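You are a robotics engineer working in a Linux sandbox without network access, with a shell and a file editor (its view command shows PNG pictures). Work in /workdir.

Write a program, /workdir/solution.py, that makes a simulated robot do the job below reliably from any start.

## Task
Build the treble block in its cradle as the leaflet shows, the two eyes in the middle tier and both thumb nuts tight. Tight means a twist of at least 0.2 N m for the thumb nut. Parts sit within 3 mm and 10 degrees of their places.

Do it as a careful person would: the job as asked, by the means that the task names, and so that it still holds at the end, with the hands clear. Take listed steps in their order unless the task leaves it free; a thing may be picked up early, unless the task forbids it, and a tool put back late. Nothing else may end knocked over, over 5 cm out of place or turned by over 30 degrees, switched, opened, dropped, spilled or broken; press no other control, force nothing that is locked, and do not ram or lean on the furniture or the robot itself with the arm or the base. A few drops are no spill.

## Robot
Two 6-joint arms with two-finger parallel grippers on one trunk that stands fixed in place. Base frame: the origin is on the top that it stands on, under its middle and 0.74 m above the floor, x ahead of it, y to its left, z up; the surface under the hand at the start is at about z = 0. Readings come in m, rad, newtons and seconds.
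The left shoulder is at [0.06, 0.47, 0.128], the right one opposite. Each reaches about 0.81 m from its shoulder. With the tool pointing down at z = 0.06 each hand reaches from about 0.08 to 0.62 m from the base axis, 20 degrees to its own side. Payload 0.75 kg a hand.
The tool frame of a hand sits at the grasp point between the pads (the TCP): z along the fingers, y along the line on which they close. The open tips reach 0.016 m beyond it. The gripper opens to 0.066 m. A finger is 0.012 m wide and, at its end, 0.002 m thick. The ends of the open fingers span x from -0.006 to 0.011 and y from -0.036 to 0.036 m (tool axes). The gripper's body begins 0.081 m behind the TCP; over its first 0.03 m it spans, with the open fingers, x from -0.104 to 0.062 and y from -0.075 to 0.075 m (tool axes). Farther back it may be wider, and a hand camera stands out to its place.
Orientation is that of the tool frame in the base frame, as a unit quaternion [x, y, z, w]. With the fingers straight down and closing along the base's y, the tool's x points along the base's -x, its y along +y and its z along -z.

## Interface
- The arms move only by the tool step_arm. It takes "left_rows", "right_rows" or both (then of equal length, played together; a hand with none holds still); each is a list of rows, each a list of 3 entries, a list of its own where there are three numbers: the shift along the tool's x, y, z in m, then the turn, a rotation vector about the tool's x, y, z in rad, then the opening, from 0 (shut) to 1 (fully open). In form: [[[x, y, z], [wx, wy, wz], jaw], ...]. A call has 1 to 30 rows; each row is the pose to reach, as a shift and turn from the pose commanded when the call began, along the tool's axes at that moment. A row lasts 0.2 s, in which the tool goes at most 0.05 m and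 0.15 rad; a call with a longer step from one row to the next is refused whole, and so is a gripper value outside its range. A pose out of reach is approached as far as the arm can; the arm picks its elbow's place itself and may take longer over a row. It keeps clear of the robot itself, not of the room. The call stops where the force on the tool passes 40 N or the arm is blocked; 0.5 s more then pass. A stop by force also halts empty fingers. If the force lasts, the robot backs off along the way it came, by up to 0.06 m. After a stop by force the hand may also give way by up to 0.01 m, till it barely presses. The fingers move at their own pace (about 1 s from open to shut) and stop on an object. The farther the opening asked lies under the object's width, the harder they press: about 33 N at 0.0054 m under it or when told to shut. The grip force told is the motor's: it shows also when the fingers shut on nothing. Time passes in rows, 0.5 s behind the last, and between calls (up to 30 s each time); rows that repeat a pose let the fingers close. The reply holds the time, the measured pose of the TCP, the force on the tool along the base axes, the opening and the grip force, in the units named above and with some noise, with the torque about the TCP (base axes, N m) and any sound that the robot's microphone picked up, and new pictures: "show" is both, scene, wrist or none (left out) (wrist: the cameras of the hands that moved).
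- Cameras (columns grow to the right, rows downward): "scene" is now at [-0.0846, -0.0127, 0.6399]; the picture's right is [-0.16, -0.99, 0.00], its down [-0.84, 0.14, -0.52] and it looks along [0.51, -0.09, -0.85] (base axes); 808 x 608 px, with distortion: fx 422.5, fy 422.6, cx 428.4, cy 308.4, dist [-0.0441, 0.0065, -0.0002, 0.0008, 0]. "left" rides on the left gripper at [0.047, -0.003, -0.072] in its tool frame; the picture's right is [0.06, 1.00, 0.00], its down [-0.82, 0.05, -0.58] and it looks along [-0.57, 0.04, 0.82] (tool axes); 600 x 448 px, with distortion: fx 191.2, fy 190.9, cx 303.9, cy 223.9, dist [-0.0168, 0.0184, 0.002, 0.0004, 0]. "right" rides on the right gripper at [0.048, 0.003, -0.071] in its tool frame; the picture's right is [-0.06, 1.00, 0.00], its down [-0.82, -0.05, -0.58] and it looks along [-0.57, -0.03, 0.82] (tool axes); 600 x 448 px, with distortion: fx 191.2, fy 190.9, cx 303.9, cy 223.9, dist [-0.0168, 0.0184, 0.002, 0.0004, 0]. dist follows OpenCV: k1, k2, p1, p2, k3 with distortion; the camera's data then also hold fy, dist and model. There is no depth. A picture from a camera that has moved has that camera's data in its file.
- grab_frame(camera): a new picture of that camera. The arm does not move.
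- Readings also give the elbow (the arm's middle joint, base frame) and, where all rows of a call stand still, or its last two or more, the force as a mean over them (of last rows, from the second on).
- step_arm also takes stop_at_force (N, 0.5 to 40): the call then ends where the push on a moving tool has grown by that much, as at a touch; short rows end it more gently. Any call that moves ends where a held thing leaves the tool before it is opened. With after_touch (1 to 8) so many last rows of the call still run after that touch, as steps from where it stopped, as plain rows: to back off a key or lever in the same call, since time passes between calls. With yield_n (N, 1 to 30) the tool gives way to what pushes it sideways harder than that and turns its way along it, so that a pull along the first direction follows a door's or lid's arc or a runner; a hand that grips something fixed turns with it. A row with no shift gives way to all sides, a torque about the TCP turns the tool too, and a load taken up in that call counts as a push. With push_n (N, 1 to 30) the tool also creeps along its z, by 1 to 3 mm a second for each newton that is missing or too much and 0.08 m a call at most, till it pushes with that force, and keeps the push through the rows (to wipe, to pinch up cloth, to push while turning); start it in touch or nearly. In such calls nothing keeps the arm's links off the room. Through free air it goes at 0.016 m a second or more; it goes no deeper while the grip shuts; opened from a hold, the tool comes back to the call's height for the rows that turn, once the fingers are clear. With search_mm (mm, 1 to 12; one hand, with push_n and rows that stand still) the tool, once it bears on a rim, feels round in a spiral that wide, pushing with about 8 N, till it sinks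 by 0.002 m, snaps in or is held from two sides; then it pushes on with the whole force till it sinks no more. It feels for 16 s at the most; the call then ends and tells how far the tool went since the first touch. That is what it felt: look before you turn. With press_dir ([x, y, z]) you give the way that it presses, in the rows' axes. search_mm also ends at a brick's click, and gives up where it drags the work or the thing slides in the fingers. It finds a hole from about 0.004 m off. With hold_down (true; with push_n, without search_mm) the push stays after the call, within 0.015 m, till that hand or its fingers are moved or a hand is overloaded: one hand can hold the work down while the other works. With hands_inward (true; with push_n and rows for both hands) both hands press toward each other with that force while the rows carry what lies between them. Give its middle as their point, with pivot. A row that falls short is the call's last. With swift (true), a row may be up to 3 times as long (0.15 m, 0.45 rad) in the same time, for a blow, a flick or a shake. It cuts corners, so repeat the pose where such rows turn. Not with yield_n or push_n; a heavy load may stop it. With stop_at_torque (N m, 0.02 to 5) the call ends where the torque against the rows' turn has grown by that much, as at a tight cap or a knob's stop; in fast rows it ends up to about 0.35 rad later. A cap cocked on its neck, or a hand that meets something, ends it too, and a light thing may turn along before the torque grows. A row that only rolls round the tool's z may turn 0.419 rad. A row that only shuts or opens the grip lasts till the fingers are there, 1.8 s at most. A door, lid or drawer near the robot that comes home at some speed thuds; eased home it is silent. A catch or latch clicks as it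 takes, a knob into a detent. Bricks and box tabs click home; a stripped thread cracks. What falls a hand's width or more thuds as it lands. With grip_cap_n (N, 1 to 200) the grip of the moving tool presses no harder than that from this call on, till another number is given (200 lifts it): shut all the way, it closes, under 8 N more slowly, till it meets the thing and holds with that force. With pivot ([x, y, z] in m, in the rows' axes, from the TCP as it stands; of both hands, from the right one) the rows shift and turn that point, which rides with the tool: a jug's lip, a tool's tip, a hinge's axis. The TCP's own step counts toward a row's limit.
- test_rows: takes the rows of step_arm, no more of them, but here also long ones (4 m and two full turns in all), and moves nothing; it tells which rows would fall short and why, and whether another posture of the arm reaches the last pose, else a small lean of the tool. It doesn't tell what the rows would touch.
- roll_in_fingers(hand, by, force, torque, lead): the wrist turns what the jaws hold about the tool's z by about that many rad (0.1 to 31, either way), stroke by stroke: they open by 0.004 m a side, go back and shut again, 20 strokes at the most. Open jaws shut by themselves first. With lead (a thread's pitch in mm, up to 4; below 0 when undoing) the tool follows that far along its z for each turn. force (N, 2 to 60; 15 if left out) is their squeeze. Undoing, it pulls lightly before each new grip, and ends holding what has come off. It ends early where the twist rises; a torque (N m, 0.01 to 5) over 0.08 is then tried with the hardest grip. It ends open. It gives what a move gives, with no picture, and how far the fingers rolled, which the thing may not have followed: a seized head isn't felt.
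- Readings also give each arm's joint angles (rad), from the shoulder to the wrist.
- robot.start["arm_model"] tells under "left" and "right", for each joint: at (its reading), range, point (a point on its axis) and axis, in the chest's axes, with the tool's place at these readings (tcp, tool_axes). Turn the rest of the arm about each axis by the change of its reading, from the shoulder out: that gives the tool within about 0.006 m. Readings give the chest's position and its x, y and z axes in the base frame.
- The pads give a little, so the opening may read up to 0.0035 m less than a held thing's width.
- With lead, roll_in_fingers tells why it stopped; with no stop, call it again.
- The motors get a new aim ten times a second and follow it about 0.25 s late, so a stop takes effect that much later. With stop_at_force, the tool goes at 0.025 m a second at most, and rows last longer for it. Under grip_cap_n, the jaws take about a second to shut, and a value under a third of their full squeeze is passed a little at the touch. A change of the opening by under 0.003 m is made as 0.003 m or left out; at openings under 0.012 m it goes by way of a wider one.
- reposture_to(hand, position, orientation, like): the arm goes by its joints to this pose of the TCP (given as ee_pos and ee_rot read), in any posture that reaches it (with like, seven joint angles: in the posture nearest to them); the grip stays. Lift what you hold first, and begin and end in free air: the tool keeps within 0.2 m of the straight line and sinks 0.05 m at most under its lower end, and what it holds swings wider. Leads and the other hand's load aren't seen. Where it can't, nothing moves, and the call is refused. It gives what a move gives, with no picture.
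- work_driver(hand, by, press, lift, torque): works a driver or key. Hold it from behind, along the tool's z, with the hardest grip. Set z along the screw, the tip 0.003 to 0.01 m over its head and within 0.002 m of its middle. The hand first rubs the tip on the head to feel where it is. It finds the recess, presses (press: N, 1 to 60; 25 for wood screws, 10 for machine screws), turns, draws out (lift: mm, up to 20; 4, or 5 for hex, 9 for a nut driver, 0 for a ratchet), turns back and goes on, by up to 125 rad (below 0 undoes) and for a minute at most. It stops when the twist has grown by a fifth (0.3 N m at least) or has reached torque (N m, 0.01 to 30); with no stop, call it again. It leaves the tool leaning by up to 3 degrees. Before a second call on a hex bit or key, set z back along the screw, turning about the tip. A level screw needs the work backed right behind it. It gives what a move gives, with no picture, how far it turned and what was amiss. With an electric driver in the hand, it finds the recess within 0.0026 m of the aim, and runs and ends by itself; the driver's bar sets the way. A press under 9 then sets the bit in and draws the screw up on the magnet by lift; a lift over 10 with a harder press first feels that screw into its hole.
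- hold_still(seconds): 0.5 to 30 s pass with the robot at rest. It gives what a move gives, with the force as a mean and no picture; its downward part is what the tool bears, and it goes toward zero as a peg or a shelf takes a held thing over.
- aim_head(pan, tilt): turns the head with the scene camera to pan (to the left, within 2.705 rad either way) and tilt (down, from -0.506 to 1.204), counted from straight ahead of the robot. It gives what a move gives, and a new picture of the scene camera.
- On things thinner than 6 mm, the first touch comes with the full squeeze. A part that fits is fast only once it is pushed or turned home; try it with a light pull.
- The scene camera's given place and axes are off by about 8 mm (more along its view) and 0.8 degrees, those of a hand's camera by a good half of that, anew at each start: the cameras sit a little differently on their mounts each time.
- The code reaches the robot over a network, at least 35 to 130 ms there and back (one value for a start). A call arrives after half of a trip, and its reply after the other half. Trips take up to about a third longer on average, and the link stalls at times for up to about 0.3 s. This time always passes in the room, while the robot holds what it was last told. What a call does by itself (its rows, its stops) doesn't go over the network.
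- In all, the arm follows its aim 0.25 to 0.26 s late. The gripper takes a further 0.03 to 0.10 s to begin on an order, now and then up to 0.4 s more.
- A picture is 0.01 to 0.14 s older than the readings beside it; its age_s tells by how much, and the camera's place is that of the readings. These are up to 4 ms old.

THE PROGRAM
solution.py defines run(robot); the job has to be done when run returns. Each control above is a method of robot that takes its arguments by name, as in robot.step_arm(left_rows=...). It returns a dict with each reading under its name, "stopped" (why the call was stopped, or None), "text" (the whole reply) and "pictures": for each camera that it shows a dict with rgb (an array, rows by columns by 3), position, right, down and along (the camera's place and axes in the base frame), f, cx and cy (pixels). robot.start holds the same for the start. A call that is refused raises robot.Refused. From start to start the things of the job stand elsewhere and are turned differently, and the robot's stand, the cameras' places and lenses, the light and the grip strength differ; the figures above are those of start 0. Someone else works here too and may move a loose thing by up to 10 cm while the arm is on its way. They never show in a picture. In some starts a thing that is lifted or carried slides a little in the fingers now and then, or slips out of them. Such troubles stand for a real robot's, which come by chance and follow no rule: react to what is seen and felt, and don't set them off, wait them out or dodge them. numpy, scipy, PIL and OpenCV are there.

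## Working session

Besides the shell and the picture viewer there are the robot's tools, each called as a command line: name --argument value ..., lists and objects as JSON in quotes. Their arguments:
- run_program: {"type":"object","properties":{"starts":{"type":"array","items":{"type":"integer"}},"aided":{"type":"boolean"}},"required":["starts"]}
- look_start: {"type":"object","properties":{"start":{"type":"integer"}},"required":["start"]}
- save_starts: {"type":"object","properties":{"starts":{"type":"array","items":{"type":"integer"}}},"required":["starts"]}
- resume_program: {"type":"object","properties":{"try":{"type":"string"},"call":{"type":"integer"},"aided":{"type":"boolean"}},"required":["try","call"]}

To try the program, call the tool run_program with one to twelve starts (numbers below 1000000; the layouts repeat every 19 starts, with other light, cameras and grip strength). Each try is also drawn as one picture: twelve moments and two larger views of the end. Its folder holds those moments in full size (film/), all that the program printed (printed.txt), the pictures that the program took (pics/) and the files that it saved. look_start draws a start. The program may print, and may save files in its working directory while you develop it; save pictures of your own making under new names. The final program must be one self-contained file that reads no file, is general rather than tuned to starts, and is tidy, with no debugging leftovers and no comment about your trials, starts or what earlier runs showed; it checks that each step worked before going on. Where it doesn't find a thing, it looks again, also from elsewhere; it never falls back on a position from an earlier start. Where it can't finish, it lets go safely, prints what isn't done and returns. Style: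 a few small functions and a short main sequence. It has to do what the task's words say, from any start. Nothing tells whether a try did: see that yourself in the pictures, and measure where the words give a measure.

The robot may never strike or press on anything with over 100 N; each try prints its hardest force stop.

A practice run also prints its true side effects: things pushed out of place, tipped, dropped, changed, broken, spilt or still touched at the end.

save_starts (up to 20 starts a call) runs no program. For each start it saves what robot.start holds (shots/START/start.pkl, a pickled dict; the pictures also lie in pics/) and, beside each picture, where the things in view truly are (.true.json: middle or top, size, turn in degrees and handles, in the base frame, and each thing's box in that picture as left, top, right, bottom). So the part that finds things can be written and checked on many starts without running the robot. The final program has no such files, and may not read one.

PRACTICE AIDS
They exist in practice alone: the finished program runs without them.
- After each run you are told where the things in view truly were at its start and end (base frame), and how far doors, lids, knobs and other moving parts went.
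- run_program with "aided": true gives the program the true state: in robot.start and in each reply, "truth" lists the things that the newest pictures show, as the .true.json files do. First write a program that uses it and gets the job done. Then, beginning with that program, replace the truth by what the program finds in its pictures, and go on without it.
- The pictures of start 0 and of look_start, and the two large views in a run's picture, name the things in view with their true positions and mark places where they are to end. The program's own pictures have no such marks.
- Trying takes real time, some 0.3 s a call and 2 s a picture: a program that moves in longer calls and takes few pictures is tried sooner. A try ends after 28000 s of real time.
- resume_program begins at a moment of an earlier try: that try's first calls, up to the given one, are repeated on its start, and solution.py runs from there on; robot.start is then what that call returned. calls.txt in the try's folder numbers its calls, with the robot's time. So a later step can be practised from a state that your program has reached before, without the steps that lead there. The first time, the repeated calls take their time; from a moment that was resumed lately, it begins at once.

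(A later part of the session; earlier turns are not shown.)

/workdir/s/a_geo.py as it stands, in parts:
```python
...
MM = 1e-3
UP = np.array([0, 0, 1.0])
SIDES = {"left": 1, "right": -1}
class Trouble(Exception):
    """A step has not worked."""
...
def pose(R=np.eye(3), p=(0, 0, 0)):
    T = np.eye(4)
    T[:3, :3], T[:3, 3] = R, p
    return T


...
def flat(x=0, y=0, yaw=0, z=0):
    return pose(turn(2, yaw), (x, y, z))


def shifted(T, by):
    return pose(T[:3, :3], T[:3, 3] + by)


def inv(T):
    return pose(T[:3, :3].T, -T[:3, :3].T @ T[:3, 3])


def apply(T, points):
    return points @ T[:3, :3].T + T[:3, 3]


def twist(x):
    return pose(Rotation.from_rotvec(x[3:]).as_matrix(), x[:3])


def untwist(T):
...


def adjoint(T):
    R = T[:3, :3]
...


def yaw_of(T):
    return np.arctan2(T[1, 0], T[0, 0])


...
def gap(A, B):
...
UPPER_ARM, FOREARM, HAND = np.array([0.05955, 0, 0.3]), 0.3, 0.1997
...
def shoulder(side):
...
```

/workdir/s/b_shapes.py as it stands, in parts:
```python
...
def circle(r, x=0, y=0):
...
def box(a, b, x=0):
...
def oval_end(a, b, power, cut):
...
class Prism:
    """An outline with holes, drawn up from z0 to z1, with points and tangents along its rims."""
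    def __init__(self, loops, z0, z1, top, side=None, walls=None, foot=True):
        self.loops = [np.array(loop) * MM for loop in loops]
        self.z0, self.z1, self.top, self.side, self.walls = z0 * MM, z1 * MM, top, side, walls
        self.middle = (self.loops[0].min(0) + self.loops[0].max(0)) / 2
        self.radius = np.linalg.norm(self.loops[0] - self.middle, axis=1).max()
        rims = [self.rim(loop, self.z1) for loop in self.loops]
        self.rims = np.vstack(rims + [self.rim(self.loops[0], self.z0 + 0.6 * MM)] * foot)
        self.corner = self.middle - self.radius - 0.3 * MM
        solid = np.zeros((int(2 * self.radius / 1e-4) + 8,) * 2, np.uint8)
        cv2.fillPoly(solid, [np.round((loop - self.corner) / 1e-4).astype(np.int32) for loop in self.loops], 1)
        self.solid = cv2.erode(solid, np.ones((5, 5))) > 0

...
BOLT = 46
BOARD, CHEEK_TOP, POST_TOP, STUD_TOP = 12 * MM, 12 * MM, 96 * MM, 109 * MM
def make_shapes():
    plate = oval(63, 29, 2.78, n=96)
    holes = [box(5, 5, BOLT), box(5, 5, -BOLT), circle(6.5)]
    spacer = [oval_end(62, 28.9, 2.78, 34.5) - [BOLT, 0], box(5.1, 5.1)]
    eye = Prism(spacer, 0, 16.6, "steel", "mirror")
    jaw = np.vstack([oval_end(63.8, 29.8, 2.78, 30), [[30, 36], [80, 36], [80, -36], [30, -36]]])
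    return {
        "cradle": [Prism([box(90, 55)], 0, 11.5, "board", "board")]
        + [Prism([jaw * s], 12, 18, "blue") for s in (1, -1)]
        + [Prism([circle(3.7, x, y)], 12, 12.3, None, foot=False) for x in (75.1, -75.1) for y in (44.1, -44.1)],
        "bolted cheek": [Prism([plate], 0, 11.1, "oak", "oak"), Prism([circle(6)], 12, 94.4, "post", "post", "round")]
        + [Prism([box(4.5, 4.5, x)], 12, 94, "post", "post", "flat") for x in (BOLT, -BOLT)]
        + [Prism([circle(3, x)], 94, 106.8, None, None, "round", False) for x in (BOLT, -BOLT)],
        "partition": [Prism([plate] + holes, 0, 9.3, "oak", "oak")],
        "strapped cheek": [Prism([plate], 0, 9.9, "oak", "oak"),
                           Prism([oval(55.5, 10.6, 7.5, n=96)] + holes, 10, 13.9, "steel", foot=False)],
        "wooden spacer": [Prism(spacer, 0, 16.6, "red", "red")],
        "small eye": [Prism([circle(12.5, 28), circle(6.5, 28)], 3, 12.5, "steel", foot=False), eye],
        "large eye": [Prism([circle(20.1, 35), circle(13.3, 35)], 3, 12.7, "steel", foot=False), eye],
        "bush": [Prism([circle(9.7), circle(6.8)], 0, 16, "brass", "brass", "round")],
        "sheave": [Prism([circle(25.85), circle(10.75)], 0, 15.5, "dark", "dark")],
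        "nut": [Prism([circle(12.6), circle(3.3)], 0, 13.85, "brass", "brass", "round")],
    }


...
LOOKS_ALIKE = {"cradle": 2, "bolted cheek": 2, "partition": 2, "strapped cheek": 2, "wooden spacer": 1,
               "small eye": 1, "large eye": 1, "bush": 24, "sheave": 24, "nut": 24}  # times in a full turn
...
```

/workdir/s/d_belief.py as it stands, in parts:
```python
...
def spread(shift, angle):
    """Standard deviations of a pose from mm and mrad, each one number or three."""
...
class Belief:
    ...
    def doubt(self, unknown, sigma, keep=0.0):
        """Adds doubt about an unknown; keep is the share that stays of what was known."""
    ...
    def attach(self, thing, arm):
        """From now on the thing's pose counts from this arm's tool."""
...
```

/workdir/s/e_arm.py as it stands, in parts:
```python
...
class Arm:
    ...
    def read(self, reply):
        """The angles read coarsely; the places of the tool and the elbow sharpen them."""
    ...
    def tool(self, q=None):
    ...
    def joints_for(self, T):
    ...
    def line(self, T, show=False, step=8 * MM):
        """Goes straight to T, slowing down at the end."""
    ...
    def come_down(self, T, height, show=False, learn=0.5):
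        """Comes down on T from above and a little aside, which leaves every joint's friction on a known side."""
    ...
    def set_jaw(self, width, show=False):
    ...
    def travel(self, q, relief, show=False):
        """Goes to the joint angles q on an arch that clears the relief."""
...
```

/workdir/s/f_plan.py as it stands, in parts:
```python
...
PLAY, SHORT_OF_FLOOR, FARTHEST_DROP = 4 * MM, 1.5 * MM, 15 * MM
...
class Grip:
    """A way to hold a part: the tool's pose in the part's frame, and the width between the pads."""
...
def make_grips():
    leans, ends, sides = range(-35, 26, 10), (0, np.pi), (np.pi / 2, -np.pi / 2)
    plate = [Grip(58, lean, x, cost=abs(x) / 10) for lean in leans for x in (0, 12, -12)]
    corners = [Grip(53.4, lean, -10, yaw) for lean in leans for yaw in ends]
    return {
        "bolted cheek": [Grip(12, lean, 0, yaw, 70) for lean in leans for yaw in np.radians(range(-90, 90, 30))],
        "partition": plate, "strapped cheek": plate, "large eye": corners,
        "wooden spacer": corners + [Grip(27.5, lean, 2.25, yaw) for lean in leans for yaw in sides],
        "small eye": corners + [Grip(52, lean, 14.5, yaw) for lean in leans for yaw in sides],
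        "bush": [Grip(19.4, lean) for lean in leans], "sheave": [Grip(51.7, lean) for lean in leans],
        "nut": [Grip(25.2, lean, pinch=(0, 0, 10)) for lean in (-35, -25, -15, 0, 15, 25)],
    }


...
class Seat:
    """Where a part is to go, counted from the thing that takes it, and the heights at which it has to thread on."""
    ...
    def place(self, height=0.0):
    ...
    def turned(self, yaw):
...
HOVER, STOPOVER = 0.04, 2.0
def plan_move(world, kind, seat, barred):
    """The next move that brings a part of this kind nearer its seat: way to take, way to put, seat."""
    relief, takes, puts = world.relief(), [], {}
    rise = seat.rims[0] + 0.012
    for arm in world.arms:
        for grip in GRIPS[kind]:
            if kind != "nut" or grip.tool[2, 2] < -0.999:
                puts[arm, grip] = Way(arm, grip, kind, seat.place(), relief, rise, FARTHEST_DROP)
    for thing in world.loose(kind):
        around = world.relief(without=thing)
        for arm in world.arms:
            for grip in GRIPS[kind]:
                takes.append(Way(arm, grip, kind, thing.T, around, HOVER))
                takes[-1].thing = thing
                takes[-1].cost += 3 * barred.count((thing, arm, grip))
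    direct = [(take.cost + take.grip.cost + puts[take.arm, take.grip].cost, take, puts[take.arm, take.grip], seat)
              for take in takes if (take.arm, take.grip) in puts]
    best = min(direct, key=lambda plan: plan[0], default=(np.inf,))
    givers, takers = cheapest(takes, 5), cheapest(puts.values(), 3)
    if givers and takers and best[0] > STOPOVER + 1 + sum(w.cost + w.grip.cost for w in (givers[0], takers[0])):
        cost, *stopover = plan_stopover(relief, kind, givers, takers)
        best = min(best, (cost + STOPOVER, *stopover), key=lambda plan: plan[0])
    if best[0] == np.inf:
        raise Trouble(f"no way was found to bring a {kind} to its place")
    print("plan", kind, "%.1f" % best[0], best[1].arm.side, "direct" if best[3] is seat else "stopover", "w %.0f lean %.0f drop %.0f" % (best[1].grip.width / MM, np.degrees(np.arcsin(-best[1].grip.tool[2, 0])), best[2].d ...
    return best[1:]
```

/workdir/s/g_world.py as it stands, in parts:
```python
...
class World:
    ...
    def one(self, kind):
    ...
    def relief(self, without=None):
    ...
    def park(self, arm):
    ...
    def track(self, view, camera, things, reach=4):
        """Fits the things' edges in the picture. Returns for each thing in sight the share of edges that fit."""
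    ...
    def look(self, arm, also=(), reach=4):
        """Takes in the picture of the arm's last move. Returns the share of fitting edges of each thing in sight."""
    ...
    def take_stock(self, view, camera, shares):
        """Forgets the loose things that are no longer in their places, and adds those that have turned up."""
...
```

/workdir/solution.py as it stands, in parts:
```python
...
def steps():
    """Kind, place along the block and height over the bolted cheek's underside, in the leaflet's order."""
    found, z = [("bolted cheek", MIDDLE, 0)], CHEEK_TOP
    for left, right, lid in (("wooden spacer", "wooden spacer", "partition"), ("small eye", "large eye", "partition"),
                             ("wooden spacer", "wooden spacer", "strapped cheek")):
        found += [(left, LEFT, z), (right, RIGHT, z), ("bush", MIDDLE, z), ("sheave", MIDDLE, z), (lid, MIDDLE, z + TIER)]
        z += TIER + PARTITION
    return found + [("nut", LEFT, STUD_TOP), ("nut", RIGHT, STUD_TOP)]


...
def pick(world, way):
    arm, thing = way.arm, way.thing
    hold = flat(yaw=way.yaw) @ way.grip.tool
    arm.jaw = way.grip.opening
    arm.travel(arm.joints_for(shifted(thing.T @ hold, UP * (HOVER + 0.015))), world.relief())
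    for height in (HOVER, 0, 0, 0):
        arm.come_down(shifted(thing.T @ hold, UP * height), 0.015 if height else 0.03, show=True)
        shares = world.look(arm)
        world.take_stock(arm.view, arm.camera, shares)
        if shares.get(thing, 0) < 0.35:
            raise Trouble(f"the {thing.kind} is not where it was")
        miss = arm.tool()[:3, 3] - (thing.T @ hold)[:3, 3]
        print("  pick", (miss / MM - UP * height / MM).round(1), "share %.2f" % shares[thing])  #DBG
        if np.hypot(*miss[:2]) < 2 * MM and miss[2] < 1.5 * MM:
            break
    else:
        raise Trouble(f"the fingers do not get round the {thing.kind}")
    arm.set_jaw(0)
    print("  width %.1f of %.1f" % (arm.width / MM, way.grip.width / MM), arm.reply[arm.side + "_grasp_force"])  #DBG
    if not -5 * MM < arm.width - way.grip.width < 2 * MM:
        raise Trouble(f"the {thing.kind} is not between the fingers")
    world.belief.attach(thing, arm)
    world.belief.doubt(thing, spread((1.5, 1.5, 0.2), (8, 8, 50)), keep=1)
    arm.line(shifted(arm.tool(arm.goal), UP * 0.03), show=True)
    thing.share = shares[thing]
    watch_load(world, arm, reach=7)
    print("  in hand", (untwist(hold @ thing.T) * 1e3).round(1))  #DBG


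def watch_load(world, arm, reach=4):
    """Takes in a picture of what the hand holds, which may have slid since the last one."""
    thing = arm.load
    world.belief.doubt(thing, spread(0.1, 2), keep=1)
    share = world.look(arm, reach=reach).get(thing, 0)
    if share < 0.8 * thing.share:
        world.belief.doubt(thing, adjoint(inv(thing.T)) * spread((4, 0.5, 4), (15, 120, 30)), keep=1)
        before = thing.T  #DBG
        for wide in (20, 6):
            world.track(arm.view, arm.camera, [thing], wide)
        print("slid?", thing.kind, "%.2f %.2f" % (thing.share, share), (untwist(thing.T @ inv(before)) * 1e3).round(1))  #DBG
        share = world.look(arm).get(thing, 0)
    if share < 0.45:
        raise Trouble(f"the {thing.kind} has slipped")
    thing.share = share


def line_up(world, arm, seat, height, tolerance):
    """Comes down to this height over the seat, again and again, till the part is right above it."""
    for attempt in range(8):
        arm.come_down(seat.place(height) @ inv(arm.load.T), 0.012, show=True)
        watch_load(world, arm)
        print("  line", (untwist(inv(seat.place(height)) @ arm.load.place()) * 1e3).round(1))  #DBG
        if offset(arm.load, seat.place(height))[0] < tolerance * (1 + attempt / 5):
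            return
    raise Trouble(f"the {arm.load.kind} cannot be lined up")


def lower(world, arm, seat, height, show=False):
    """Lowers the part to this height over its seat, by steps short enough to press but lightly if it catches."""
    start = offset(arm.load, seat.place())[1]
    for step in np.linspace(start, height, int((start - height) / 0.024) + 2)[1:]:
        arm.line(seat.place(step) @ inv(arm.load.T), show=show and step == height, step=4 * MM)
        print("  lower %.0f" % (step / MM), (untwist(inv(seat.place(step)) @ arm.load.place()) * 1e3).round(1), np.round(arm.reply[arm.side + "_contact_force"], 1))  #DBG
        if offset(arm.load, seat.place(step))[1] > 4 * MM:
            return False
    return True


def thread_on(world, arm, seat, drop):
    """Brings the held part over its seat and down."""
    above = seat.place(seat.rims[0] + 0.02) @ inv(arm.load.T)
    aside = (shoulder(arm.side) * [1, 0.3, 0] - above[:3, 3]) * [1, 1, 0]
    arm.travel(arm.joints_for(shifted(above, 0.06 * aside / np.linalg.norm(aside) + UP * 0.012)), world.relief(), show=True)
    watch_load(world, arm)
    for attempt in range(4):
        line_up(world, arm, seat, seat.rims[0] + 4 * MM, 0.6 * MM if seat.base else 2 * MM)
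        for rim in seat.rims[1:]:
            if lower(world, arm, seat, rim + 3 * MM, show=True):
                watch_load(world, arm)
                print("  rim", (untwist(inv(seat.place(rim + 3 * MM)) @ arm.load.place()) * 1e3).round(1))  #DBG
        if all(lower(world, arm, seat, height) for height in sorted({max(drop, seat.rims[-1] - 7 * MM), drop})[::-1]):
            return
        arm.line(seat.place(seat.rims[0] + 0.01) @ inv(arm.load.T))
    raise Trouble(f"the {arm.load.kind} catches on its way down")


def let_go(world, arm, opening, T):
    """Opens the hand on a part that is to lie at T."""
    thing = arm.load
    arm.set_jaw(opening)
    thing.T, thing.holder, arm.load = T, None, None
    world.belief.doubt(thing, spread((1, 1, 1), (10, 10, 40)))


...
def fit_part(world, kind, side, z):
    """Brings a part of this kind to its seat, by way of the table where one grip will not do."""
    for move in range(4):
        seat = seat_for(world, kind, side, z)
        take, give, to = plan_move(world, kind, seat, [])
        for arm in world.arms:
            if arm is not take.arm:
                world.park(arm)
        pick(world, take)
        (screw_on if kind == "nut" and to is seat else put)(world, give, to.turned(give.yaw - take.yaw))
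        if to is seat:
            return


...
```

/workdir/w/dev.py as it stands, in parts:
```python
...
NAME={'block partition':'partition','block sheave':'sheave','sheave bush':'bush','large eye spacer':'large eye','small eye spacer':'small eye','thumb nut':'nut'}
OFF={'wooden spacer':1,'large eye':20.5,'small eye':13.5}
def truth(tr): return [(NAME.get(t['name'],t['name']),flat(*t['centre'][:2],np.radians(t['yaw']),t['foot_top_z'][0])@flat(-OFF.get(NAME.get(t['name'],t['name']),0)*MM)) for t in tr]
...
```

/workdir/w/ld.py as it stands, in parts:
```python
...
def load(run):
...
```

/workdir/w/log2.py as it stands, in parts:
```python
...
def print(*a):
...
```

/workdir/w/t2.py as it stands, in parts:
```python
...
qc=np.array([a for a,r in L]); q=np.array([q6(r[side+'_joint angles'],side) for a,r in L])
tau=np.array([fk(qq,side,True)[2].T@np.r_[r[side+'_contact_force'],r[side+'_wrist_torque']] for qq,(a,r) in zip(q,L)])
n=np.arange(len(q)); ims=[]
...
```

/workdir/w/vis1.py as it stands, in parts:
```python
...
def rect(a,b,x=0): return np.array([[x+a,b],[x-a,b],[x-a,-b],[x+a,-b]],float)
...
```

View /workdir/runs/019_start12/film/11_334s.png

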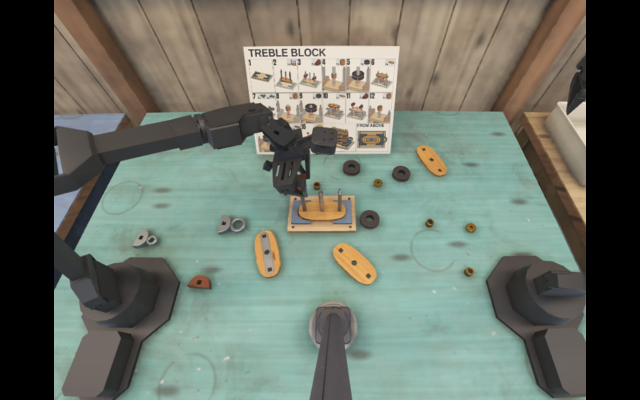

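```bash
cd /workdir
python3 - <<'P'
import sys; sys.path.insert(0,'w')
from dev import *
L=pickle.load(open('w/layouts.pkl','rb'))
for k,v in L.items():
    c=[T for kk,T in v if kk=='cradle']
    if c:
        c=c[0]; print(k,c[:2,3],round(np.degrees(yaw_of(c)),1),[round(min(gap(c@flat(s*.046),pose(p=shoulder(a))) for a in SIDES),3) for s in(1,-1)], len(v))
P
grep -n "nut" w/ba2.py | head; ls start0/pics
```

```text
0 [ 0.39  -0.069] 90.3 [np.float64(0.556), np.float64(0.485)] 19
1 [0.391 0.13 ] 89.6 [np.float64(0.443), np.float64(0.509)] 19
2 [0.39 0.03] 90.1 [np.float64(0.514), np.float64(0.561)] 19
3 [ 0.39  -0.021] 89.7 [np.float64(0.554), np.float64(0.521)] 19
4 [0.34  0.079] 89.7 [np.float64(0.444), np.float64(0.519)] 19
5 [ 0.389 -0.021] 89.7 [np.float64(0.553), np.float64(0.521)] 19
6 [ 0.388 -0.069] 89.6 [np.float64(0.555), np.float64(0.483)] 19
7 [ 0.391 -0.022] 89.6 [np.float64(0.555), np.float64(0.52)] 19
8 [0.392 0.031] 90.3 [np.float64(0.515), np.float64(0.564)] 19
9 [ 0.341 -0.019] 90.4 [np.float64(0.524), np.float64(0.493)] 19
10 [0.337 0.079] 90.5 [np.float64(0.442), np.float64(0.517)] 19
11 [ 0.338 -0.017] 89.9 [np.float64(0.521), np.float64(0.492)] 19
12 [0.289 0.03 ] 90.0 [np.float64(0.455), np.float64(0.509)] 19
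13 [ 0.389 -0.07 ] 90.0 [np.float64(0.554), np.float64(0.483)] 19
14 [ 0.389 -0.12 ] 90.0 [np.float64(0.514), np.float64(0.447)] 19
15 [0.389 0.03 ] 90.0 [np.float64(0.514), np.float64(0.561)] 19
16 [ 0.389 -0.07 ] 90.0 [np.float64(0.554), np.float64(0.483)] 19
17 [ 0.34  -0.069] 90.0 [np.float64(0.527), np.float64(0.452)] 19
18 [ 0.389 -0.07 ] 90.0 [np.float64(0.554), np.float64(0.483)] 18
000_left.json
000_left.png
000_right.json
000_right.png
000_scene.json
000_scene.png
```

```bash
cd /workdir; python3 - <<'P'
import re
def sub(f,a,b):
    s=open(f).read(); assert a in s,(f,a); open(f,'w').write(s.replace(a,b))
f='s/b_shapes.py'
sub(f,'spacer = [oval_end(62, 28.9, 2.78, 34.5) - [BOLT, 0], box(5.1, 5.1)]','spacer = [oval_end(63, 29, 2.78, 35) - [BOLT, 0], box(5, 5)]')
sub(f,'Prism(spacer, 0, 16.6, "steel", "mirror")','Prism(spacer, 0, 16.3, "steel", "mirror")')
sub(f,'Prism(spacer, 0, 16.6, "red", "red")','Prism(spacer, 0, 16.3, "red", "red")')
sub(f,'circle(12.5, 28), circle(6.5, 28)','circle(12.5, 29), circle(6.5, 29)')
sub(f,'circle(20.1, 35), circle(13.3, 35)','circle(20.1, 36), circle(13.3, 36)')
sub(f,'self.z0 + 0.6 * MM','self.z0 + 0.7 * MM')
f='s/f_plan.py'
sub(f,'corners = [Grip(53.4, lean, -10, yaw) for','corners = [Grip(53.6, lean, -9, yaw, cost=2) for')
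sub(f,'Grip(27.5, lean, 2.25, yaw)','Grip(28, lean, 3, yaw)')
sub(f,'Grip(52, lean, 14.5, yaw)','Grip(52.5, lean, 15.25, yaw)')
sub(f,'rise = seat.rims[0] + 0.012','rise = seat.rims[0] + 0.016')
sub('w/dev.py',"OFF={'wooden spacer':1,'large eye':20.5,'small eye':13.5}","OFF={'wooden spacer':3,'large eye':22.5,'small eye':15.25}")
P
cat > s/h_work.py <<'P'


# ---------------------------------------------------------------- the leaflet's steps

LEFT, MIDDLE, RIGHT = 1, 0, -1
TIER, PARTITION, STRAPPED = 17 * MM, 10 * MM, 14 * MM


def steps():
    """Kind, place along the block and height over the bolted cheek's underside, in the leaflet's order."""
    found, z = [("bolted cheek", MIDDLE, 0)], CHEEK_TOP
    for left, right, lid in (("wooden spacer", "wooden spacer", "partition"), ("small eye", "large eye", "partition"),
                             ("wooden spacer", "wooden spacer", "strapped cheek")):
        found += [(left, LEFT, z), (right, RIGHT, z), ("bush", MIDDLE, z), ("sheave", MIDDLE, z), (lid, MIDDLE, z + TIER)]
        z += TIER + PARTITION
    return found + [("nut", LEFT, STUD_TOP), ("nut", RIGHT, STUD_TOP)]


def seat_for(world, kind, side, z):
    if kind == "bolted cheek":
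        return Seat(flat(z=BOARD), world.one("cradle"), (6 * MM,))
    cheek = world.one("bolted cheek")
    T = flat(yaw=np.pi * (side * cheek.T[1, 0] < 0)) @ flat(abs(side) * BOLT * MM, z=z)
    if kind == "nut":  # at the end of its reach the hand has to lean a little
        away = min((((cheek.T @ T)[:3, 3] - shoulder(s)) * [1, 1, 0] for s in SIDES), key=np.linalg.norm)
        lean = np.cross(away, UP) * max(0, 1 - 0.552 / np.linalg.norm(away)) / HAND
        T = T @ twist(np.r_[0, 0, 0, lean @ (cheek.T @ T)[:3, :3]])
    rims = {"nut": (0,), "bush": (POST_TOP - z,), "sheave": (POST_TOP - z, 16 * MM)}
    return Seat(T, cheek, rims.get(kind, (STUD_TOP - z, POST_TOP - z)))


# ---------------------------------------------------------------- taking and putting

def offset(thing, T):
    """How far the thing is from T: sideways at the worse of its ends, upward, and by its tilt."""
    reach = 0.046 if LOOKS_ALIKE[thing.kind] == 2 else 0.007 * (LOOKS_ALIKE[thing.kind] == 1)
    seen = inv(T) @ thing.place()
    ends = apply(seen, np.array([[reach, 0, 0], [-reach, 0, 0]]))
    return np.hypot(ends[:, 0] - [reach, -reach], ends[:, 1]).max(), seen[2, 3], np.arccos(min(1, seen[2, 2]))


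def pick(world, way):
    arm, thing = way.arm, way.thing
    hold = flat(yaw=way.yaw) @ way.grip.tool
    arm.jaw = way.grip.opening
    arm.travel(arm.joints_for(shifted(thing.T @ hold, UP * (HOVER + 0.015))), world.relief())
    for height in (HOVER, 0, 0, 0):
        arm.come_down(shifted(thing.T @ hold, UP * height), 0.015 if height else 0.03, show=True)
        shares = world.look(arm)
        world.take_stock(arm.view, arm.camera, shares)
        if shares.get(thing, 0) < 0.35:
            raise Trouble(f"the {thing.kind} is not where it was")
        miss = arm.tool()[:3, 3] - (thing.T @ hold)[:3, 3]
        print("  pick", (miss / MM - UP * height / MM).round(1), "share %.2f" % shares[thing])  #DBG
        if np.hypot(*miss[:2]) < 2 * MM and miss[2] < 1.5 * MM:
            break
    else:
        raise Trouble(f"the fingers do not get round the {thing.kind}")
    arm.set_jaw(0)
    print("  width %.1f of %.1f" % (arm.width / MM, way.grip.width / MM), arm.reply[arm.side + "_grasp_force"])  #DBG
    if not -5 * MM < arm.width - way.grip.width < 2 * MM:
        raise Trouble(f"the {thing.kind} is not between the fingers")
    world.belief.attach(thing, arm)
    world.belief.doubt(thing, spread((1.5, 1.5, 0.2), (8, 8, 50)), keep=1)
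    arm.line(shifted(arm.tool(arm.goal), UP * 0.03), show=True)
    thing.share = shares[thing]
    watch_load(world, arm, reach=7)
    print("  in hand", (untwist(hold @ thing.T) * 1e3).round(1))  #DBG


def watch_load(world, arm, reach=4):
    """Takes in a picture of what the hand holds, which may have slid since the last one."""
    thing = arm.load
    world.belief.doubt(thing, adjoint(inv(thing.T)) * spread(0.1, (2, 5, 2)), keep=1)
    share = world.look(arm, reach=reach).get(thing, 0)
    if share < 0.8 * thing.share:
        world.belief.doubt(thing, adjoint(inv(thing.T)) * spread((4, 0.5, 4), (15, 120, 30)), keep=1)
        before = thing.T  #DBG
        for wide in (20, 6):
            world.track(arm.view, arm.camera, [thing], wide)
        print("slid?", thing.kind, "%.2f %.2f" % (thing.share, share), (untwist(thing.T @ inv(before)) * 1e3).round(1))  #DBG
        share = world.look(arm).get(thing, 0)
    if share < 0.45:
        raise Trouble(f"the {thing.kind} has slipped")
    thing.share = share


def line_up(world, arm, seat, height, tolerance):
    """Comes down to this height over the seat, again and again, till the part is right above it."""
    for attempt in range(10):
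        arm.come_down(seat.place(height) @ inv(arm.load.T), 0.01, show=True)
        watch_load(world, arm)
        print("  line %.0f" % (height / MM), (untwist(inv(seat.place(height)) @ arm.load.place()) * 1e3).round(1), "%.2f" % arm.load.share)  #DBG
        aside, _, tilt = offset(arm.load, seat.place(height))
        if aside < tolerance * (1 + attempt / 6) and tilt < 0.03:
            return
    raise Trouble(f"the {arm.load.kind} cannot be lined up")


def lower(world, arm, seat, height, check=False):
    """Lowers the part to this height over its seat, by steps short enough to press but lightly if it catches."""
    start = offset(arm.load, seat.place())[1]
    for step in np.linspace(start, height, int(abs(start - height) / 0.02) + 2)[1:]:
        arm.line(seat.place(step) @ inv(arm.load.T), show=check and step == height, step=4 * MM)
        if check and step == height:
            watch_load(world, arm)
        print("  lower %.0f" % (step / MM), (untwist(inv(seat.place(step)) @ arm.load.place()) * 1e3).round(1), np.round(arm.reply[arm.side + "_contact_force"], 1))  #DBG
        _, high, tilt = offset(arm.load, seat.place(step))
        if high > 3.5 * MM or tilt > 0.05:
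            print("caught", arm.load.kind, "%.0f %.1f %.0f" % (step / MM, high / MM, tilt * 1e3))  #DBG
            return False
    return True


def thread_on(world, arm, seat, drop):
    """Brings the held part over its seat, past each rim, and down."""
    above = seat.place(seat.rims[0] + 0.02) @ inv(arm.load.T)
    aside = (shoulder(arm.side) * [1, 0.3, 0] - above[:3, 3]) * [1, 1, 0]
    arm.travel(arm.joints_for(shifted(above, 0.06 * aside / np.linalg.norm(aside) + UP * 0.012)), world.relief(), show=True)
    watch_load(world, arm)
    for rim in seat.rims:
        last = rim == seat.rims[-1]
        if offset(arm.load, seat.place(rim))[1] > 0.015 and rim < seat.rims[0]:
            lower(world, arm, seat, rim + 0.014)
        for attempt in range(4):
            line_up(world, arm, seat, rim + 4 * MM, 2 * MM if seat.base is None else 0.5 * MM if last else MM)
            if lower(world, arm, seat, max(drop, rim - 9 * MM), check=last and rim > 0.01):
                break
        else:
            raise Trouble(f"the {arm.load.kind} catches")
    for attempt in range(3):
        height = offset(arm.load, seat.place())[1]
        if height < drop + 2 * MM or lower(world, arm, seat, drop):
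            return
        height = offset(arm.load, seat.place())[1]
        if height < FARTHEST_DROP:
            return
        arm.line(seat.place(height + 5 * MM) @ inv(arm.load.T), show=True)
        watch_load(world, arm)
    raise Trouble(f"the {arm.load.kind} sticks on its way down")


def let_go(world, arm, opening, T):
    """Opens the hand on a part that is to lie at T."""
    thing = arm.load
    arm.set_jaw(opening)
    thing.T, thing.holder, arm.load = T, None, None
    world.belief.doubt(thing, spread((1, 1, 1), (10, 10, 40)))


def put(world, way, seat):
    arm, thing = way.arm, way.arm.load
    thread_on(world, arm, seat, way.drop)
    let_go(world, arm, way.grip.opening, seat.place())
    thing.built = seat.base is not None
    if thing.built and thing.kind != "bolted cheek":
        world.belief.doubt(seat.base, spread((0.5, 0.5, 0), (0.5, 0.5, 8)), keep=1)
    arm.line(shifted(arm.tool(arm.goal), UP * (seat.rims[0] + 0.025)), show=True)
    shares = world.look(arm, [thing])
    print("  put", (untwist(inv(seat.place()) @ thing.T) * 1e3).round(1), "share %.2f" % shares.get(thing, 0))  #DBG


def screw_on(world, way, seat):
    arm, nut = way.arm, way.arm.load
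    thread_on(world, arm, seat, 0)
    for height in (-3 * MM, -6 * MM):
        lower(world, arm, seat, height, check=True)
    for k in range(8):
        reply = world.robot.roll_in_fingers(hand=arm.side, by=12.0, lead=1.0, torque=0.35)
        arm.read(reply)
        print("roll", (arm.tool()[:3, 3] - seat.place()[:3, 3]).round(4), arm.q[5].round(2), reply["stopped"], reply["text"][:300])
        print([(t["centre"], t["yaw"]) for t in world.robot.grab_frame(camera=arm.side).get("truth", []) if "nut" in t["name"]])
        if reply["stopped"]:
            break
    raise Trouble("test")


def fit_part(world, kind, side, z):
    """Brings a part of this kind to its seat, by way of the table where one grip will not do."""
    for move in range(4):
        seat = seat_for(world, kind, side, z)
        take, give, to = plan_move(world, kind, seat, [])
        for arm in world.arms:
            if arm is not take.arm:
                world.park(arm)
        pick(world, take)
        (screw_on if kind == "nut" and to is seat else put)(world, give, to.turned(give.yaw - take.yaw))
        if to is seat:
            return
P
./mk; (time python3 w/t20.py 2 16 8) 2>&1 | tail -8
```

```text
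2 [0.39 0.03] 3s bolte:l0.7/w12/-5 woode:l2.8/w54/5 woode:l2.9/w28/-35 bush:r2.8/w19/-15/d4 sheav:l0.8/w52/5 parti:r1.4/w58/-15 small:l1.0/w52/-15 large:l4.2/w54/15/d1 bush:r1.2/w19/-15 sheav:r1.1/w52/-15 parti:r1.6/w58/-15 woode:l0.7/w28/-5 woode:l2.4/w28/-15 bush:r2.3/w19/-25 sheav:r1.6/w52/15 strap:l0.8/w58/5 nut*:r3.1/w25/-0 nut:l0.6/w25/-0 nut:r1.3/w25/-0
16 [ 0.389 -0.07 ] 3s bolte:l2.0/w12/-25 woode:l2.8/w28/-35 woode:r2.8/w54/5 bush:r1.9/w19/-25 sheav:r0.6/w52/-5 parti:r0.6/w58/-5 small:l1.7/w52/-15 large:l6.3/w54/-35/d2 bush:r0.9/w19/-5 sheav:r0.6/w52/-5 parti:r0.9/w58/-5 woode:l2.4/w28/-25 woode:FAIL bush:r4.4/w19/-15 sheav:r0.7/w52/-5 strap:r0.7/w58/-5 nut:r1.4/w25/-0 nut*:r4.1/w25/15 nut:r0.5/w25/-0
8 [0.392 0.031] 3s bolte:l0.7/w12/-5 woode:l2.9/w54/5 woode:l4.2/w28/-35 bush:l2.8/w19/-15/d4 sheav:r2.8/w52/-15/d4 parti:l0.8/w58/5 small:l1.2/w52/-15 large:l3.0/w54/-15 bush:r1.5/w19/-15 sheav:r1.3/w52/-15 parti:r1.7/w58/-15 woode:l1.1/w28/5 woode:l3.8/w54/-25 bush:r1.6/w19/15 sheav:r1.3/w52/-15 strap:l0.9/w58/5 nut*:r3.1/w25/-0 nut:l0.6/w25/-0 nut:r0.9/w25/-0

real	0m9.010s
user	0m8.635s
sys	0m0.289s
```

run_program --starts '[4,12]' --aided true

```text
start 4: the program crashed; ended at 625 s after 172 calls; force stops 0; side effects: block spacera is still touched; picture: runs/020_start4/film.png
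truly, at the start (base frame, m): bolted cheek middle [0.453, 0.21, 0.054], turned 56.0 degrees; wooden spacer middle [0.219, 0.405, 0.009], turned 115.0 degrees; wooden spacer middle [0.235, -0.009, 0.009], turned 28.0 degrees; sheave bush middle [0.111, 0.096, 0.008], turned 167.0 degrees; block sheave middle [0.303, 0.24, 0.008], turned 20.0 degrees; block partition middle [0.198, 0.13, 0.005], turned -67.0 degrees; large eye spacer middle [0.486, 0.346, 0.009], turned 142.0 degrees; small eye spacer middle [0.504, 0.462, 0.009], turned -20.0 degrees; sheave bush middle [0.491, 0.104, 0.008], turned 79.0 degrees; block sheave middle [0.378, -0.187, 0.008], turned -102.0 degrees; block partition middle [0.172, -0.271, 0.005], turned -127.0 degrees; wooden spacer middle [0.367, 0.486, 0.009], turned 50.0 degrees; wooden spacer middle [0.109, 0.276, 0.009], turned 144.0 degrees; sheave bush middle [0.444, -0.163, 0.008], turned 140.0 degrees; block sheave middle [0.373, -0.078, 0.008], turned -128.0 degrees; strapped cheek middle [0.333, 0.367, 0.007], turned 6.0 degrees
truly, at the end (base frame, m): bolted cheek middle [0.34, 0.079, 0.066], turned 90.0 degrees; wooden spacer middle [0.219, 0.405, 0.009], turned 115.0 degrees; wooden spacer middle [0.34, 0.03, 0.032], turned -90.0 degrees; block sheave middle [0.343, 0.077, 0.059], turned -27.0 degrees; block partition middle [0.341, 0.079, 0.046], turned -90.0 degrees; large eye spacer middle [0.342, 0.01, 0.116], turned -90.0 degrees; small eye spacer middle [0.34, 0.141, 0.059], turned 90.0 degrees; sheave bush middle [0.491, 0.104, 0.008], turned 79.0 degrees; block sheave middle [0.378, -0.187, 0.008], turned -102.0 degrees; block partition middle [0.172, -0.271, 0.005], turned -127.0 degrees; wooden spacer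 middle [0.341, 0.128, 0.032], turned 91.0 degrees; wooden spacer middle [0.109, 0.276, 0.009], turned 144.0 degrees; sheave bush middle [0.444, -0.163, 0.008], turned 140.0 degrees; block sheave middle [0.373, -0.078, 0.008], turned -128.0 degrees; strapped cheek middle [0.333, 0.367, 0.007], turned 6.0 degrees; thumb nut middle [0.328, -0.328, 0.007], turned 136.0 degrees
[7 L-1] add bush [0.123 0.074] 1.39
[94 L32] slid? bush 0.83 0.53 [  1.2  -0.2  -1.1   1.5 -29.5   0.4]
[109 L40] slid? sheave 0.75 0.42 [  0.2   0.6   3.6 -41.5  -0.2  -4.1]
[165 L71] caught large eye 48 5.7 3
[167 L73] caught large eye 48 5.8 5
[170 L76] caught large eye 48 5.7 2
[172 L78] caught large eye 48 6.3 6
real 667 cpu 48
Traceback (most recent call last):
  File "solution.py", line 1425, in run
    try: _run(ROBOT)
         ~~~~^^^^^^^
  File "solution.py", line 1380, in run
    fit_part(world, kind, side, z)
    ~~~~~~~~^^^^^^^^^^^^^^^^^^^^^^
  File "solution.py", line 1416, in fit_part
    return _fit(world,*step)
  File "solution.py", line 1371, in fit_part
    (screw_on if kind == "nut" and to is seat else put)(world, give, to.turned(give.yaw - take.yaw))
    ~~~~~~~~~~~~~~~~~~~~~~~~~~~~~~~~~~~~~~~~~~~~~~~~~~~^^^^^^^^^^^^^^^^^^^^^^^^^^^^^^^^^^^^^^^^^^^^^
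  File "solution.py", line 1337, in put
    thread_on(world, arm, seat, way.drop)
    ~~~~~~~~~^^^^^^^^^^^^^^^^^^^^^^^^^^^^
  File "solution.py", line 1314, in thread_on
    raise Trouble(f"the {arm.load.kind} catches")
<run_path>.Trouble: the large eye catches

start 12: the program crashed; ended at 488 s after 129 calls; force stops 0; side effects: block sheave is still touched; picture: runs/020_start12/film.png
truly, at the start (base frame, m): bolted cheek middle [0.411, 0.312, 0.054], turned -59.0 degrees; wooden spacer middle [0.382, 0.135, 0.009], turned 63.0 degrees; wooden spacer middle [0.46, 0.127, 0.009], turned -17.0 degrees; sheave bush middle [0.123, -0.33, 0.008], turned 162.0 degrees; block sheave middle [0.424, -0.203, 0.008], turned 44.0 degrees; block partition middle [0.148, -0.051, 0.005], turned -136.0 degrees; large eye spacer middle [0.255, 0.265, 0.009], turned -91.0 degrees; small eye spacer middle [0.211, 0.483, 0.009], turned -100.0 degrees; sheave bush middle [0.258, -0.257, 0.008], turned -106.0 degrees; block sheave middle [0.447, -0.056, 0.008], turned 67.0 degrees; block partition middle [0.48, -0.305, 0.005], turned -158.0 degrees; wooden spacer middle [0.162, 0.059, 0.009], turned 71.0 degrees; wooden spacer middle [0.101, 0.314, 0.009], turned -4.0 degrees; sheave bush middle [0.381, 0.047, 0.008], turned 140.0 degrees; block sheave middle [0.269, -0.098, 0.008], turned 109.0 degrees; strapped cheek middle [0.175, 0.165, 0.007], turned 16.0 degrees
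truly, at the end (base frame, m): bolted cheek middle [0.289, 0.029, 0.066], turned -90.0 degrees; wooden spacer middle [0.382, 0.135, 0.009], turned 63.0 degrees; wooden spacer middle [0.46, 0.127, 0.009], turned -17.0 degrees; sheave bush middle [0.123, -0.33, 0.008], turned 162.0 degrees; block sheave middle [0.291, 0.03, 0.046], turned 74.0 degrees; block partition middle [0.148, -0.051, 0.005], turned -136.0 degrees; large eye spacer middle [0.255, 0.265, 0.009], turned -91.0 degrees; small eye spacer middle [0.211, 0.483, 0.009], turned -100.0 degrees; sheave bush middle [0.29, 0.029, 0.032], turned 118.0 degrees; block sheave middle [0.447, -0.056, 0.008], turned 67.0 degrees; block partition middle [0.48, -0.305, 0.005], turned -158.0 degrees; wooden spacer middle [0.289, 0.078, 0.033], turned 90.0 degrees; wooden spacer middle [0.29, -0.02, 0.033], turned -90.0 degrees; sheave bush middle [0.381, 0.047, 0.008], turned 140.0 degrees; block sheave middle [0.269, -0.098, 0.008], turned 109.0 degrees; strapped cheek middle [0.175, 0.165, 0.007], turned 16.0 degrees
[7 L-1] add nut [ 0.392 -0.118] 1.43
[58 L12] caught wooden spacer 0 5.7 3
[113 L40] caught sheave 75 3.9 10
[115 L41] caught sheave 75 3.9 11
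[122 L44] caught sheave 7 7.1 9
[125 L47] caught sheave 7 7.0 1
[127 L49] caught sheave 7 6.9 5
[129 L51] caught sheave 7 6.7 2
real 454 cpu 39
Traceback (most recent call last):
  File "solution.py", line 1425, in run
    try: _run(ROBOT)
         ~~~~^^^^^^^
  File "solution.py", line 1380, in run
    fit_part(world, kind, side, z)
    ~~~~~~~~^^^^^^^^^^^^^^^^^^^^^^
  File "solution.py", line 1416, in fit_part
    return _fit(world,*step)
  File "solution.py", line 1371, in fit_part
    (screw_on if kind == "nut" and to is seat else put)(world, give, to.turned(give.yaw - take.yaw))
    ~~~~~~~~~~~~~~~~~~~~~~~~~~~~~~~~~~~~~~~~~~~~~~~~~~~^^^^^^^^^^^^^^^^^^^^^^^^^^^^^^^^^^^^^^^^^^^^^
  File "solution.py", line 1337, in put
    thread_on(world, arm, seat, way.drop)
    ~~~~~~~~~^^^^^^^^^^^^^^^^^^^^^^^^^^^^
  File "solution.py", line 1314, in thread_on
    raise Trouble(f"the {arm.load.kind} catches")
<run_path>.Trouble: the sheave catches
```

```bash
cd /workdir; sed -n '/STEP 6/,$p' runs/020_start4/detail.txt | cut -c1-130; echo; sed -n '/STEP 3/,$p' runs/020_start12/detail.txt | cut -c1-130
```

```text
[134 L53]   STEP 6 small eye
[134 L53] plan small eye 1.0 left direct w 52 lean -15 drop 0 take 0.4 put 0.4 [0.49 0.46]
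[137 L54]   pick [0.7 0.2 1.4] share 0.69
[138 L55]   pick [0.3 0.8 0.7] share 0.67
[139 L55]   width 52.3 of 52.5 28.8
[140 L56]   in hand [-0.7 -1.1 -0.8 -9.5  6.2  2.4]
[143 L58]   line 74 [ 0.3  0.1 -2.  -5.4 -2.6 -1.6] 0.81
[144 L58]   lower 61 [ 0.6  0.3 -0.9 -0.9 -5.1 -2.4] [ 1.9 -2.9  4.7]
[145 L59]   line 61 [ 0.6  0.1 -1.2  1.4 -6.   5.3] 0.83
[146 L60]   line 61 [ 0.  -0.1 -0.8 -4.5  0.7 -3.3] 0.86
[147 L61]   lower 48 [-0.2 -0.  -0.3 -5.9 -0.6  0.1] [ 2.9 -3.4  4.5]
[148 L61]   lower 32 [ 0.2  0.1 -0.  -5.9 -0.4  0.6] [ 2.5 -2.4  4.2]
[149 L61]   lower 16 [-0.1  0.1 -0.6 -4.1 -0.7  2.7] [ 4.  -2.4  4.3]
[150 L61]   lower 0 [-0.2  0.1 -0.1 -7.2 -0.4  0.6] [ 3.6 -3.   4. ]
[152 L62]   put [-0.2  0.4 -2.  -0.4  3.7 -3.7] share 0.91
[152 L62]   STEP 7 large eye
[152 L62] plan large eye 3.2 left direct w 54 lean 5 drop 0 take 0.2 put 0.7 [0.51 0.33]
[154 L63]   pick [-0.4 -0.5  0.9] share 0.71
[155 L64]   pick [ 1.  -0.5  1.4] share 0.59
[156 L64]   width 52.4 of 53.6 28.8
[157 L65]   in hand [  0.2  -0.4  -0.9   3.4  21.7 -19.6]
[160 L67]   line 74 [-0.3  0.3 -2.8  0.1  9.7 -0.4] 0.62
[161 L67]   lower 61 [ 0.  -0.9 -2.7 -3.8  5.  -1.1] [ 14.8 -24.    2.8]
[162 L68]   line 61 [-0.7 -1.3 -1.5 -7.2  3.9  0.3] 0.66
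[163 L69]   line 61 [ 1.  -0.6 -1.5 -0.5  1.5 -0.3] 0.63
[164 L70]   line 61 [ 0.2 -0.6 -1.7  0.2  1.6 -0.4] 0.64
[165 L71]   lower 48 [-0.5  0.2  5.7  2.7 -1.7  1.6] [  7.6 -10.9  15.8]
[165 L71] caught large eye 48 5.7 3
[166 L72]   line 61 [-0.3 -0.   1.6  1.2 -0.2 -1.3] 0.64
[167 L73]   lower 48 [-0.4  0.3  5.8  5.  -0.7  0.7] [ 2.1 -1.3 12.1]
[167 L73] caught large eye 48 5.8 5
[168 L74]   line 61 [ 0.2 -0.5  0.  -0.9 -0.2  0. ] 0.63
[169 L75]   line 61 [-0.1 -0.5  0.5 -2.3  0.7  1. ] 0.62
[170 L76]   lower 48 [-0.2  0.3  5.7  1.7  0.2  1. ] [  8.3 -10.9  17.8]
[170 L76] caught large eye 48 5.7 2
[171 L77]   line 61 [ 0.   0.4  0.3 -3.1 -0.9  2.2] 0.65
[172 L78]   lower 48 [ 0.1  0.5  6.3  3.2 -5.  -0.8] [  9.1 -12.6  17.5]
[172 L78] caught large eye 48 6.3 6

[79 L22]   STEP 3 bush
[79 L22] plan bush 2.5 right direct w 19 lean -15 drop 3 take 0.2 put 2.1 [ 0.26 -0.26]
[85 L23]   pick [ 0.3  0.6 -0.6] share 0.83
[86 L24]   pick [ 0.2 -0.4 -0.3] share 0.76
[87 L24]   width 18.8 of 19.4 32.9
[88 L25]   in hand [-0.5  0.3  0.8 -1.2  0.8 -2.4]
[91 L27]   line 88 [ 0.  -0.9  0.3 -6.3  7.5 -0.9] 0.73
[92 L28]   line 88 [-0.2 -1.1 -0.5  0.9  1.9 -1.3] 0.77
[93 L29]   line 88 [-0.5  0.8 -0.7  0.7 -0.7 -1.2] 0.87
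[94 L30]   line 88 [ 0.8  0.8 -0.   1.  -7.4 -0.4] 0.85
[95 L31]   line 88 [-0.5  0.8 -1.9 -0.8 -0.9 -8. ] 0.83
[96 L32]   line 88 [-0.7 -1.5 -1.3  3.6 -0.7  4.1] 0.84
[97 L33]   line 88 [ 0.1  0.2  1.8  0.1  1.7 -1.1] 0.87
[98 L34]   lower 75 [-0.2  0.2  1.2  0.6  1.3 -0.2] [3.5 5.  6. ]
[99 L34]   lower 58 [ 0.3  0.   1.3 -0.5  1.3  2.3] [1.5 5.4 6.2]
[100 L34]   lower 40 [-0.3  0.1  1.3 -0.4  1.3  1.6] [1.8 4.2 6.2]
[101 L34]   lower 22 [ 0.2  0.1  1.5 -2.8  0.3  4.5] [1.9 5.1 6. ]
[102 L34]   lower 3 [ 0.3 -0.2  2.2 -4.2  1.5  5.9] [2.3 4.8 6.2]
[104 L35]   put [ 0.9 -0.3 -0.1 -0.3  0.2  1.5] share 0.92
[104 L35]   STEP 4 sheave
[104 L35] plan sheave 0.7 right direct w 52 lean 5 drop 0 take 0.2 put 0.3 [ 0.43 -0.2 ]
[107 L36]   pick [-0.4  0.1  0.6] share 0.92
[108 L37]   pick [ 0.1  0.2 -0.2] share 0.84
[109 L37]   width 49.1 of 51.7 32.7
[110 L38]   in hand [-0.2  0.1  0.4  4.1 -3.1 -4.4]
[112 L40]   line 88 [ 0.   0.   3.6  1.7 -4.5 -3.1] 0.76
[113 L40]   lower 75 [ 0.9  0.5  3.9  4.6 -8.5 -3.2] [10.1 21.9  4.8]
[113 L40] caught sheave 75 3.9 10
[114 L41]   line 88 [-0.5  0.8  3.9  4.5 -4.4 -1.6] 0.75
[115 L41]   lower 75 [ 0.6  0.8  3.9  6.4 -9.   2.6] [ 8.2 18.5  3.7]
[115 L41] caught sheave 75 3.9 11
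[116 L42]   line 88 [ 0.8  0.3  4.7  7.7 -8.9 -0.4] 0.75
[117 L42]   lower 75 [-0.2 -1.2 -0.6  1.6 -1.7 -1.4] [-1.3 -3.1  2.1]
[118 L42]   lower 60 [-0.  -0.9 -1.7  0.7 -2.4  1.2] [2.9 6.9 5.6]
[119 L42]   lower 45 [ 0.2 -0.8  0.3  2.2 -3.2  0.7] [3.2 5.6 5.1]
[120 L42]   lower 30 [ 0.  -0.8 -0.   2.6 -0.8  4.6] [-0.6 -1.7  3.3]
[121 L43]   line 20 [ 0.1 -0.2  0.6  1.2  1.3 -1.6] 0.80
[122 L44]   lower 7 [ 1.2  0.6  7.1  7.4 -4.8 -1.4] [ 6.4 13.4 15.1]
[122 L44] caught sheave 7 7.1 9
[123 L45]   line 20 [-0.4  0.4 -2.9 -6.5  1.7  6.6] 0.71
[124 L46]   line 20 [-0.1  0.2 -1.2 -4.2  8.8 -1.6] 0.73
[125 L47]   lower 7 [ 0.6  0.7  7.   1.2 -0.2  4.3] [ 5.1 12.8 15.2]
[125 L47] caught sheave 7 7.0 1
[126 L48]   line 20 [-0.3  0.3 -1.9 -7.5  2.   1.7] 0.73
[127 L49]   lower 7 [0.6 0.7 6.9 1.  4.4 3.6] [ 4.5 12.8 14.7]
[127 L49] caught sheave 7 6.9 5
[128 L50]   line 20 [0.1 0.2 0.6 1.7 2.3 5.6] 0.71
[129 L51]   lower 7 [0.5 0.5 6.7 0.5 1.7 1.7] [ 4.8 12.  14.7]
[129 L51] caught sheave 7 6.7 2
```

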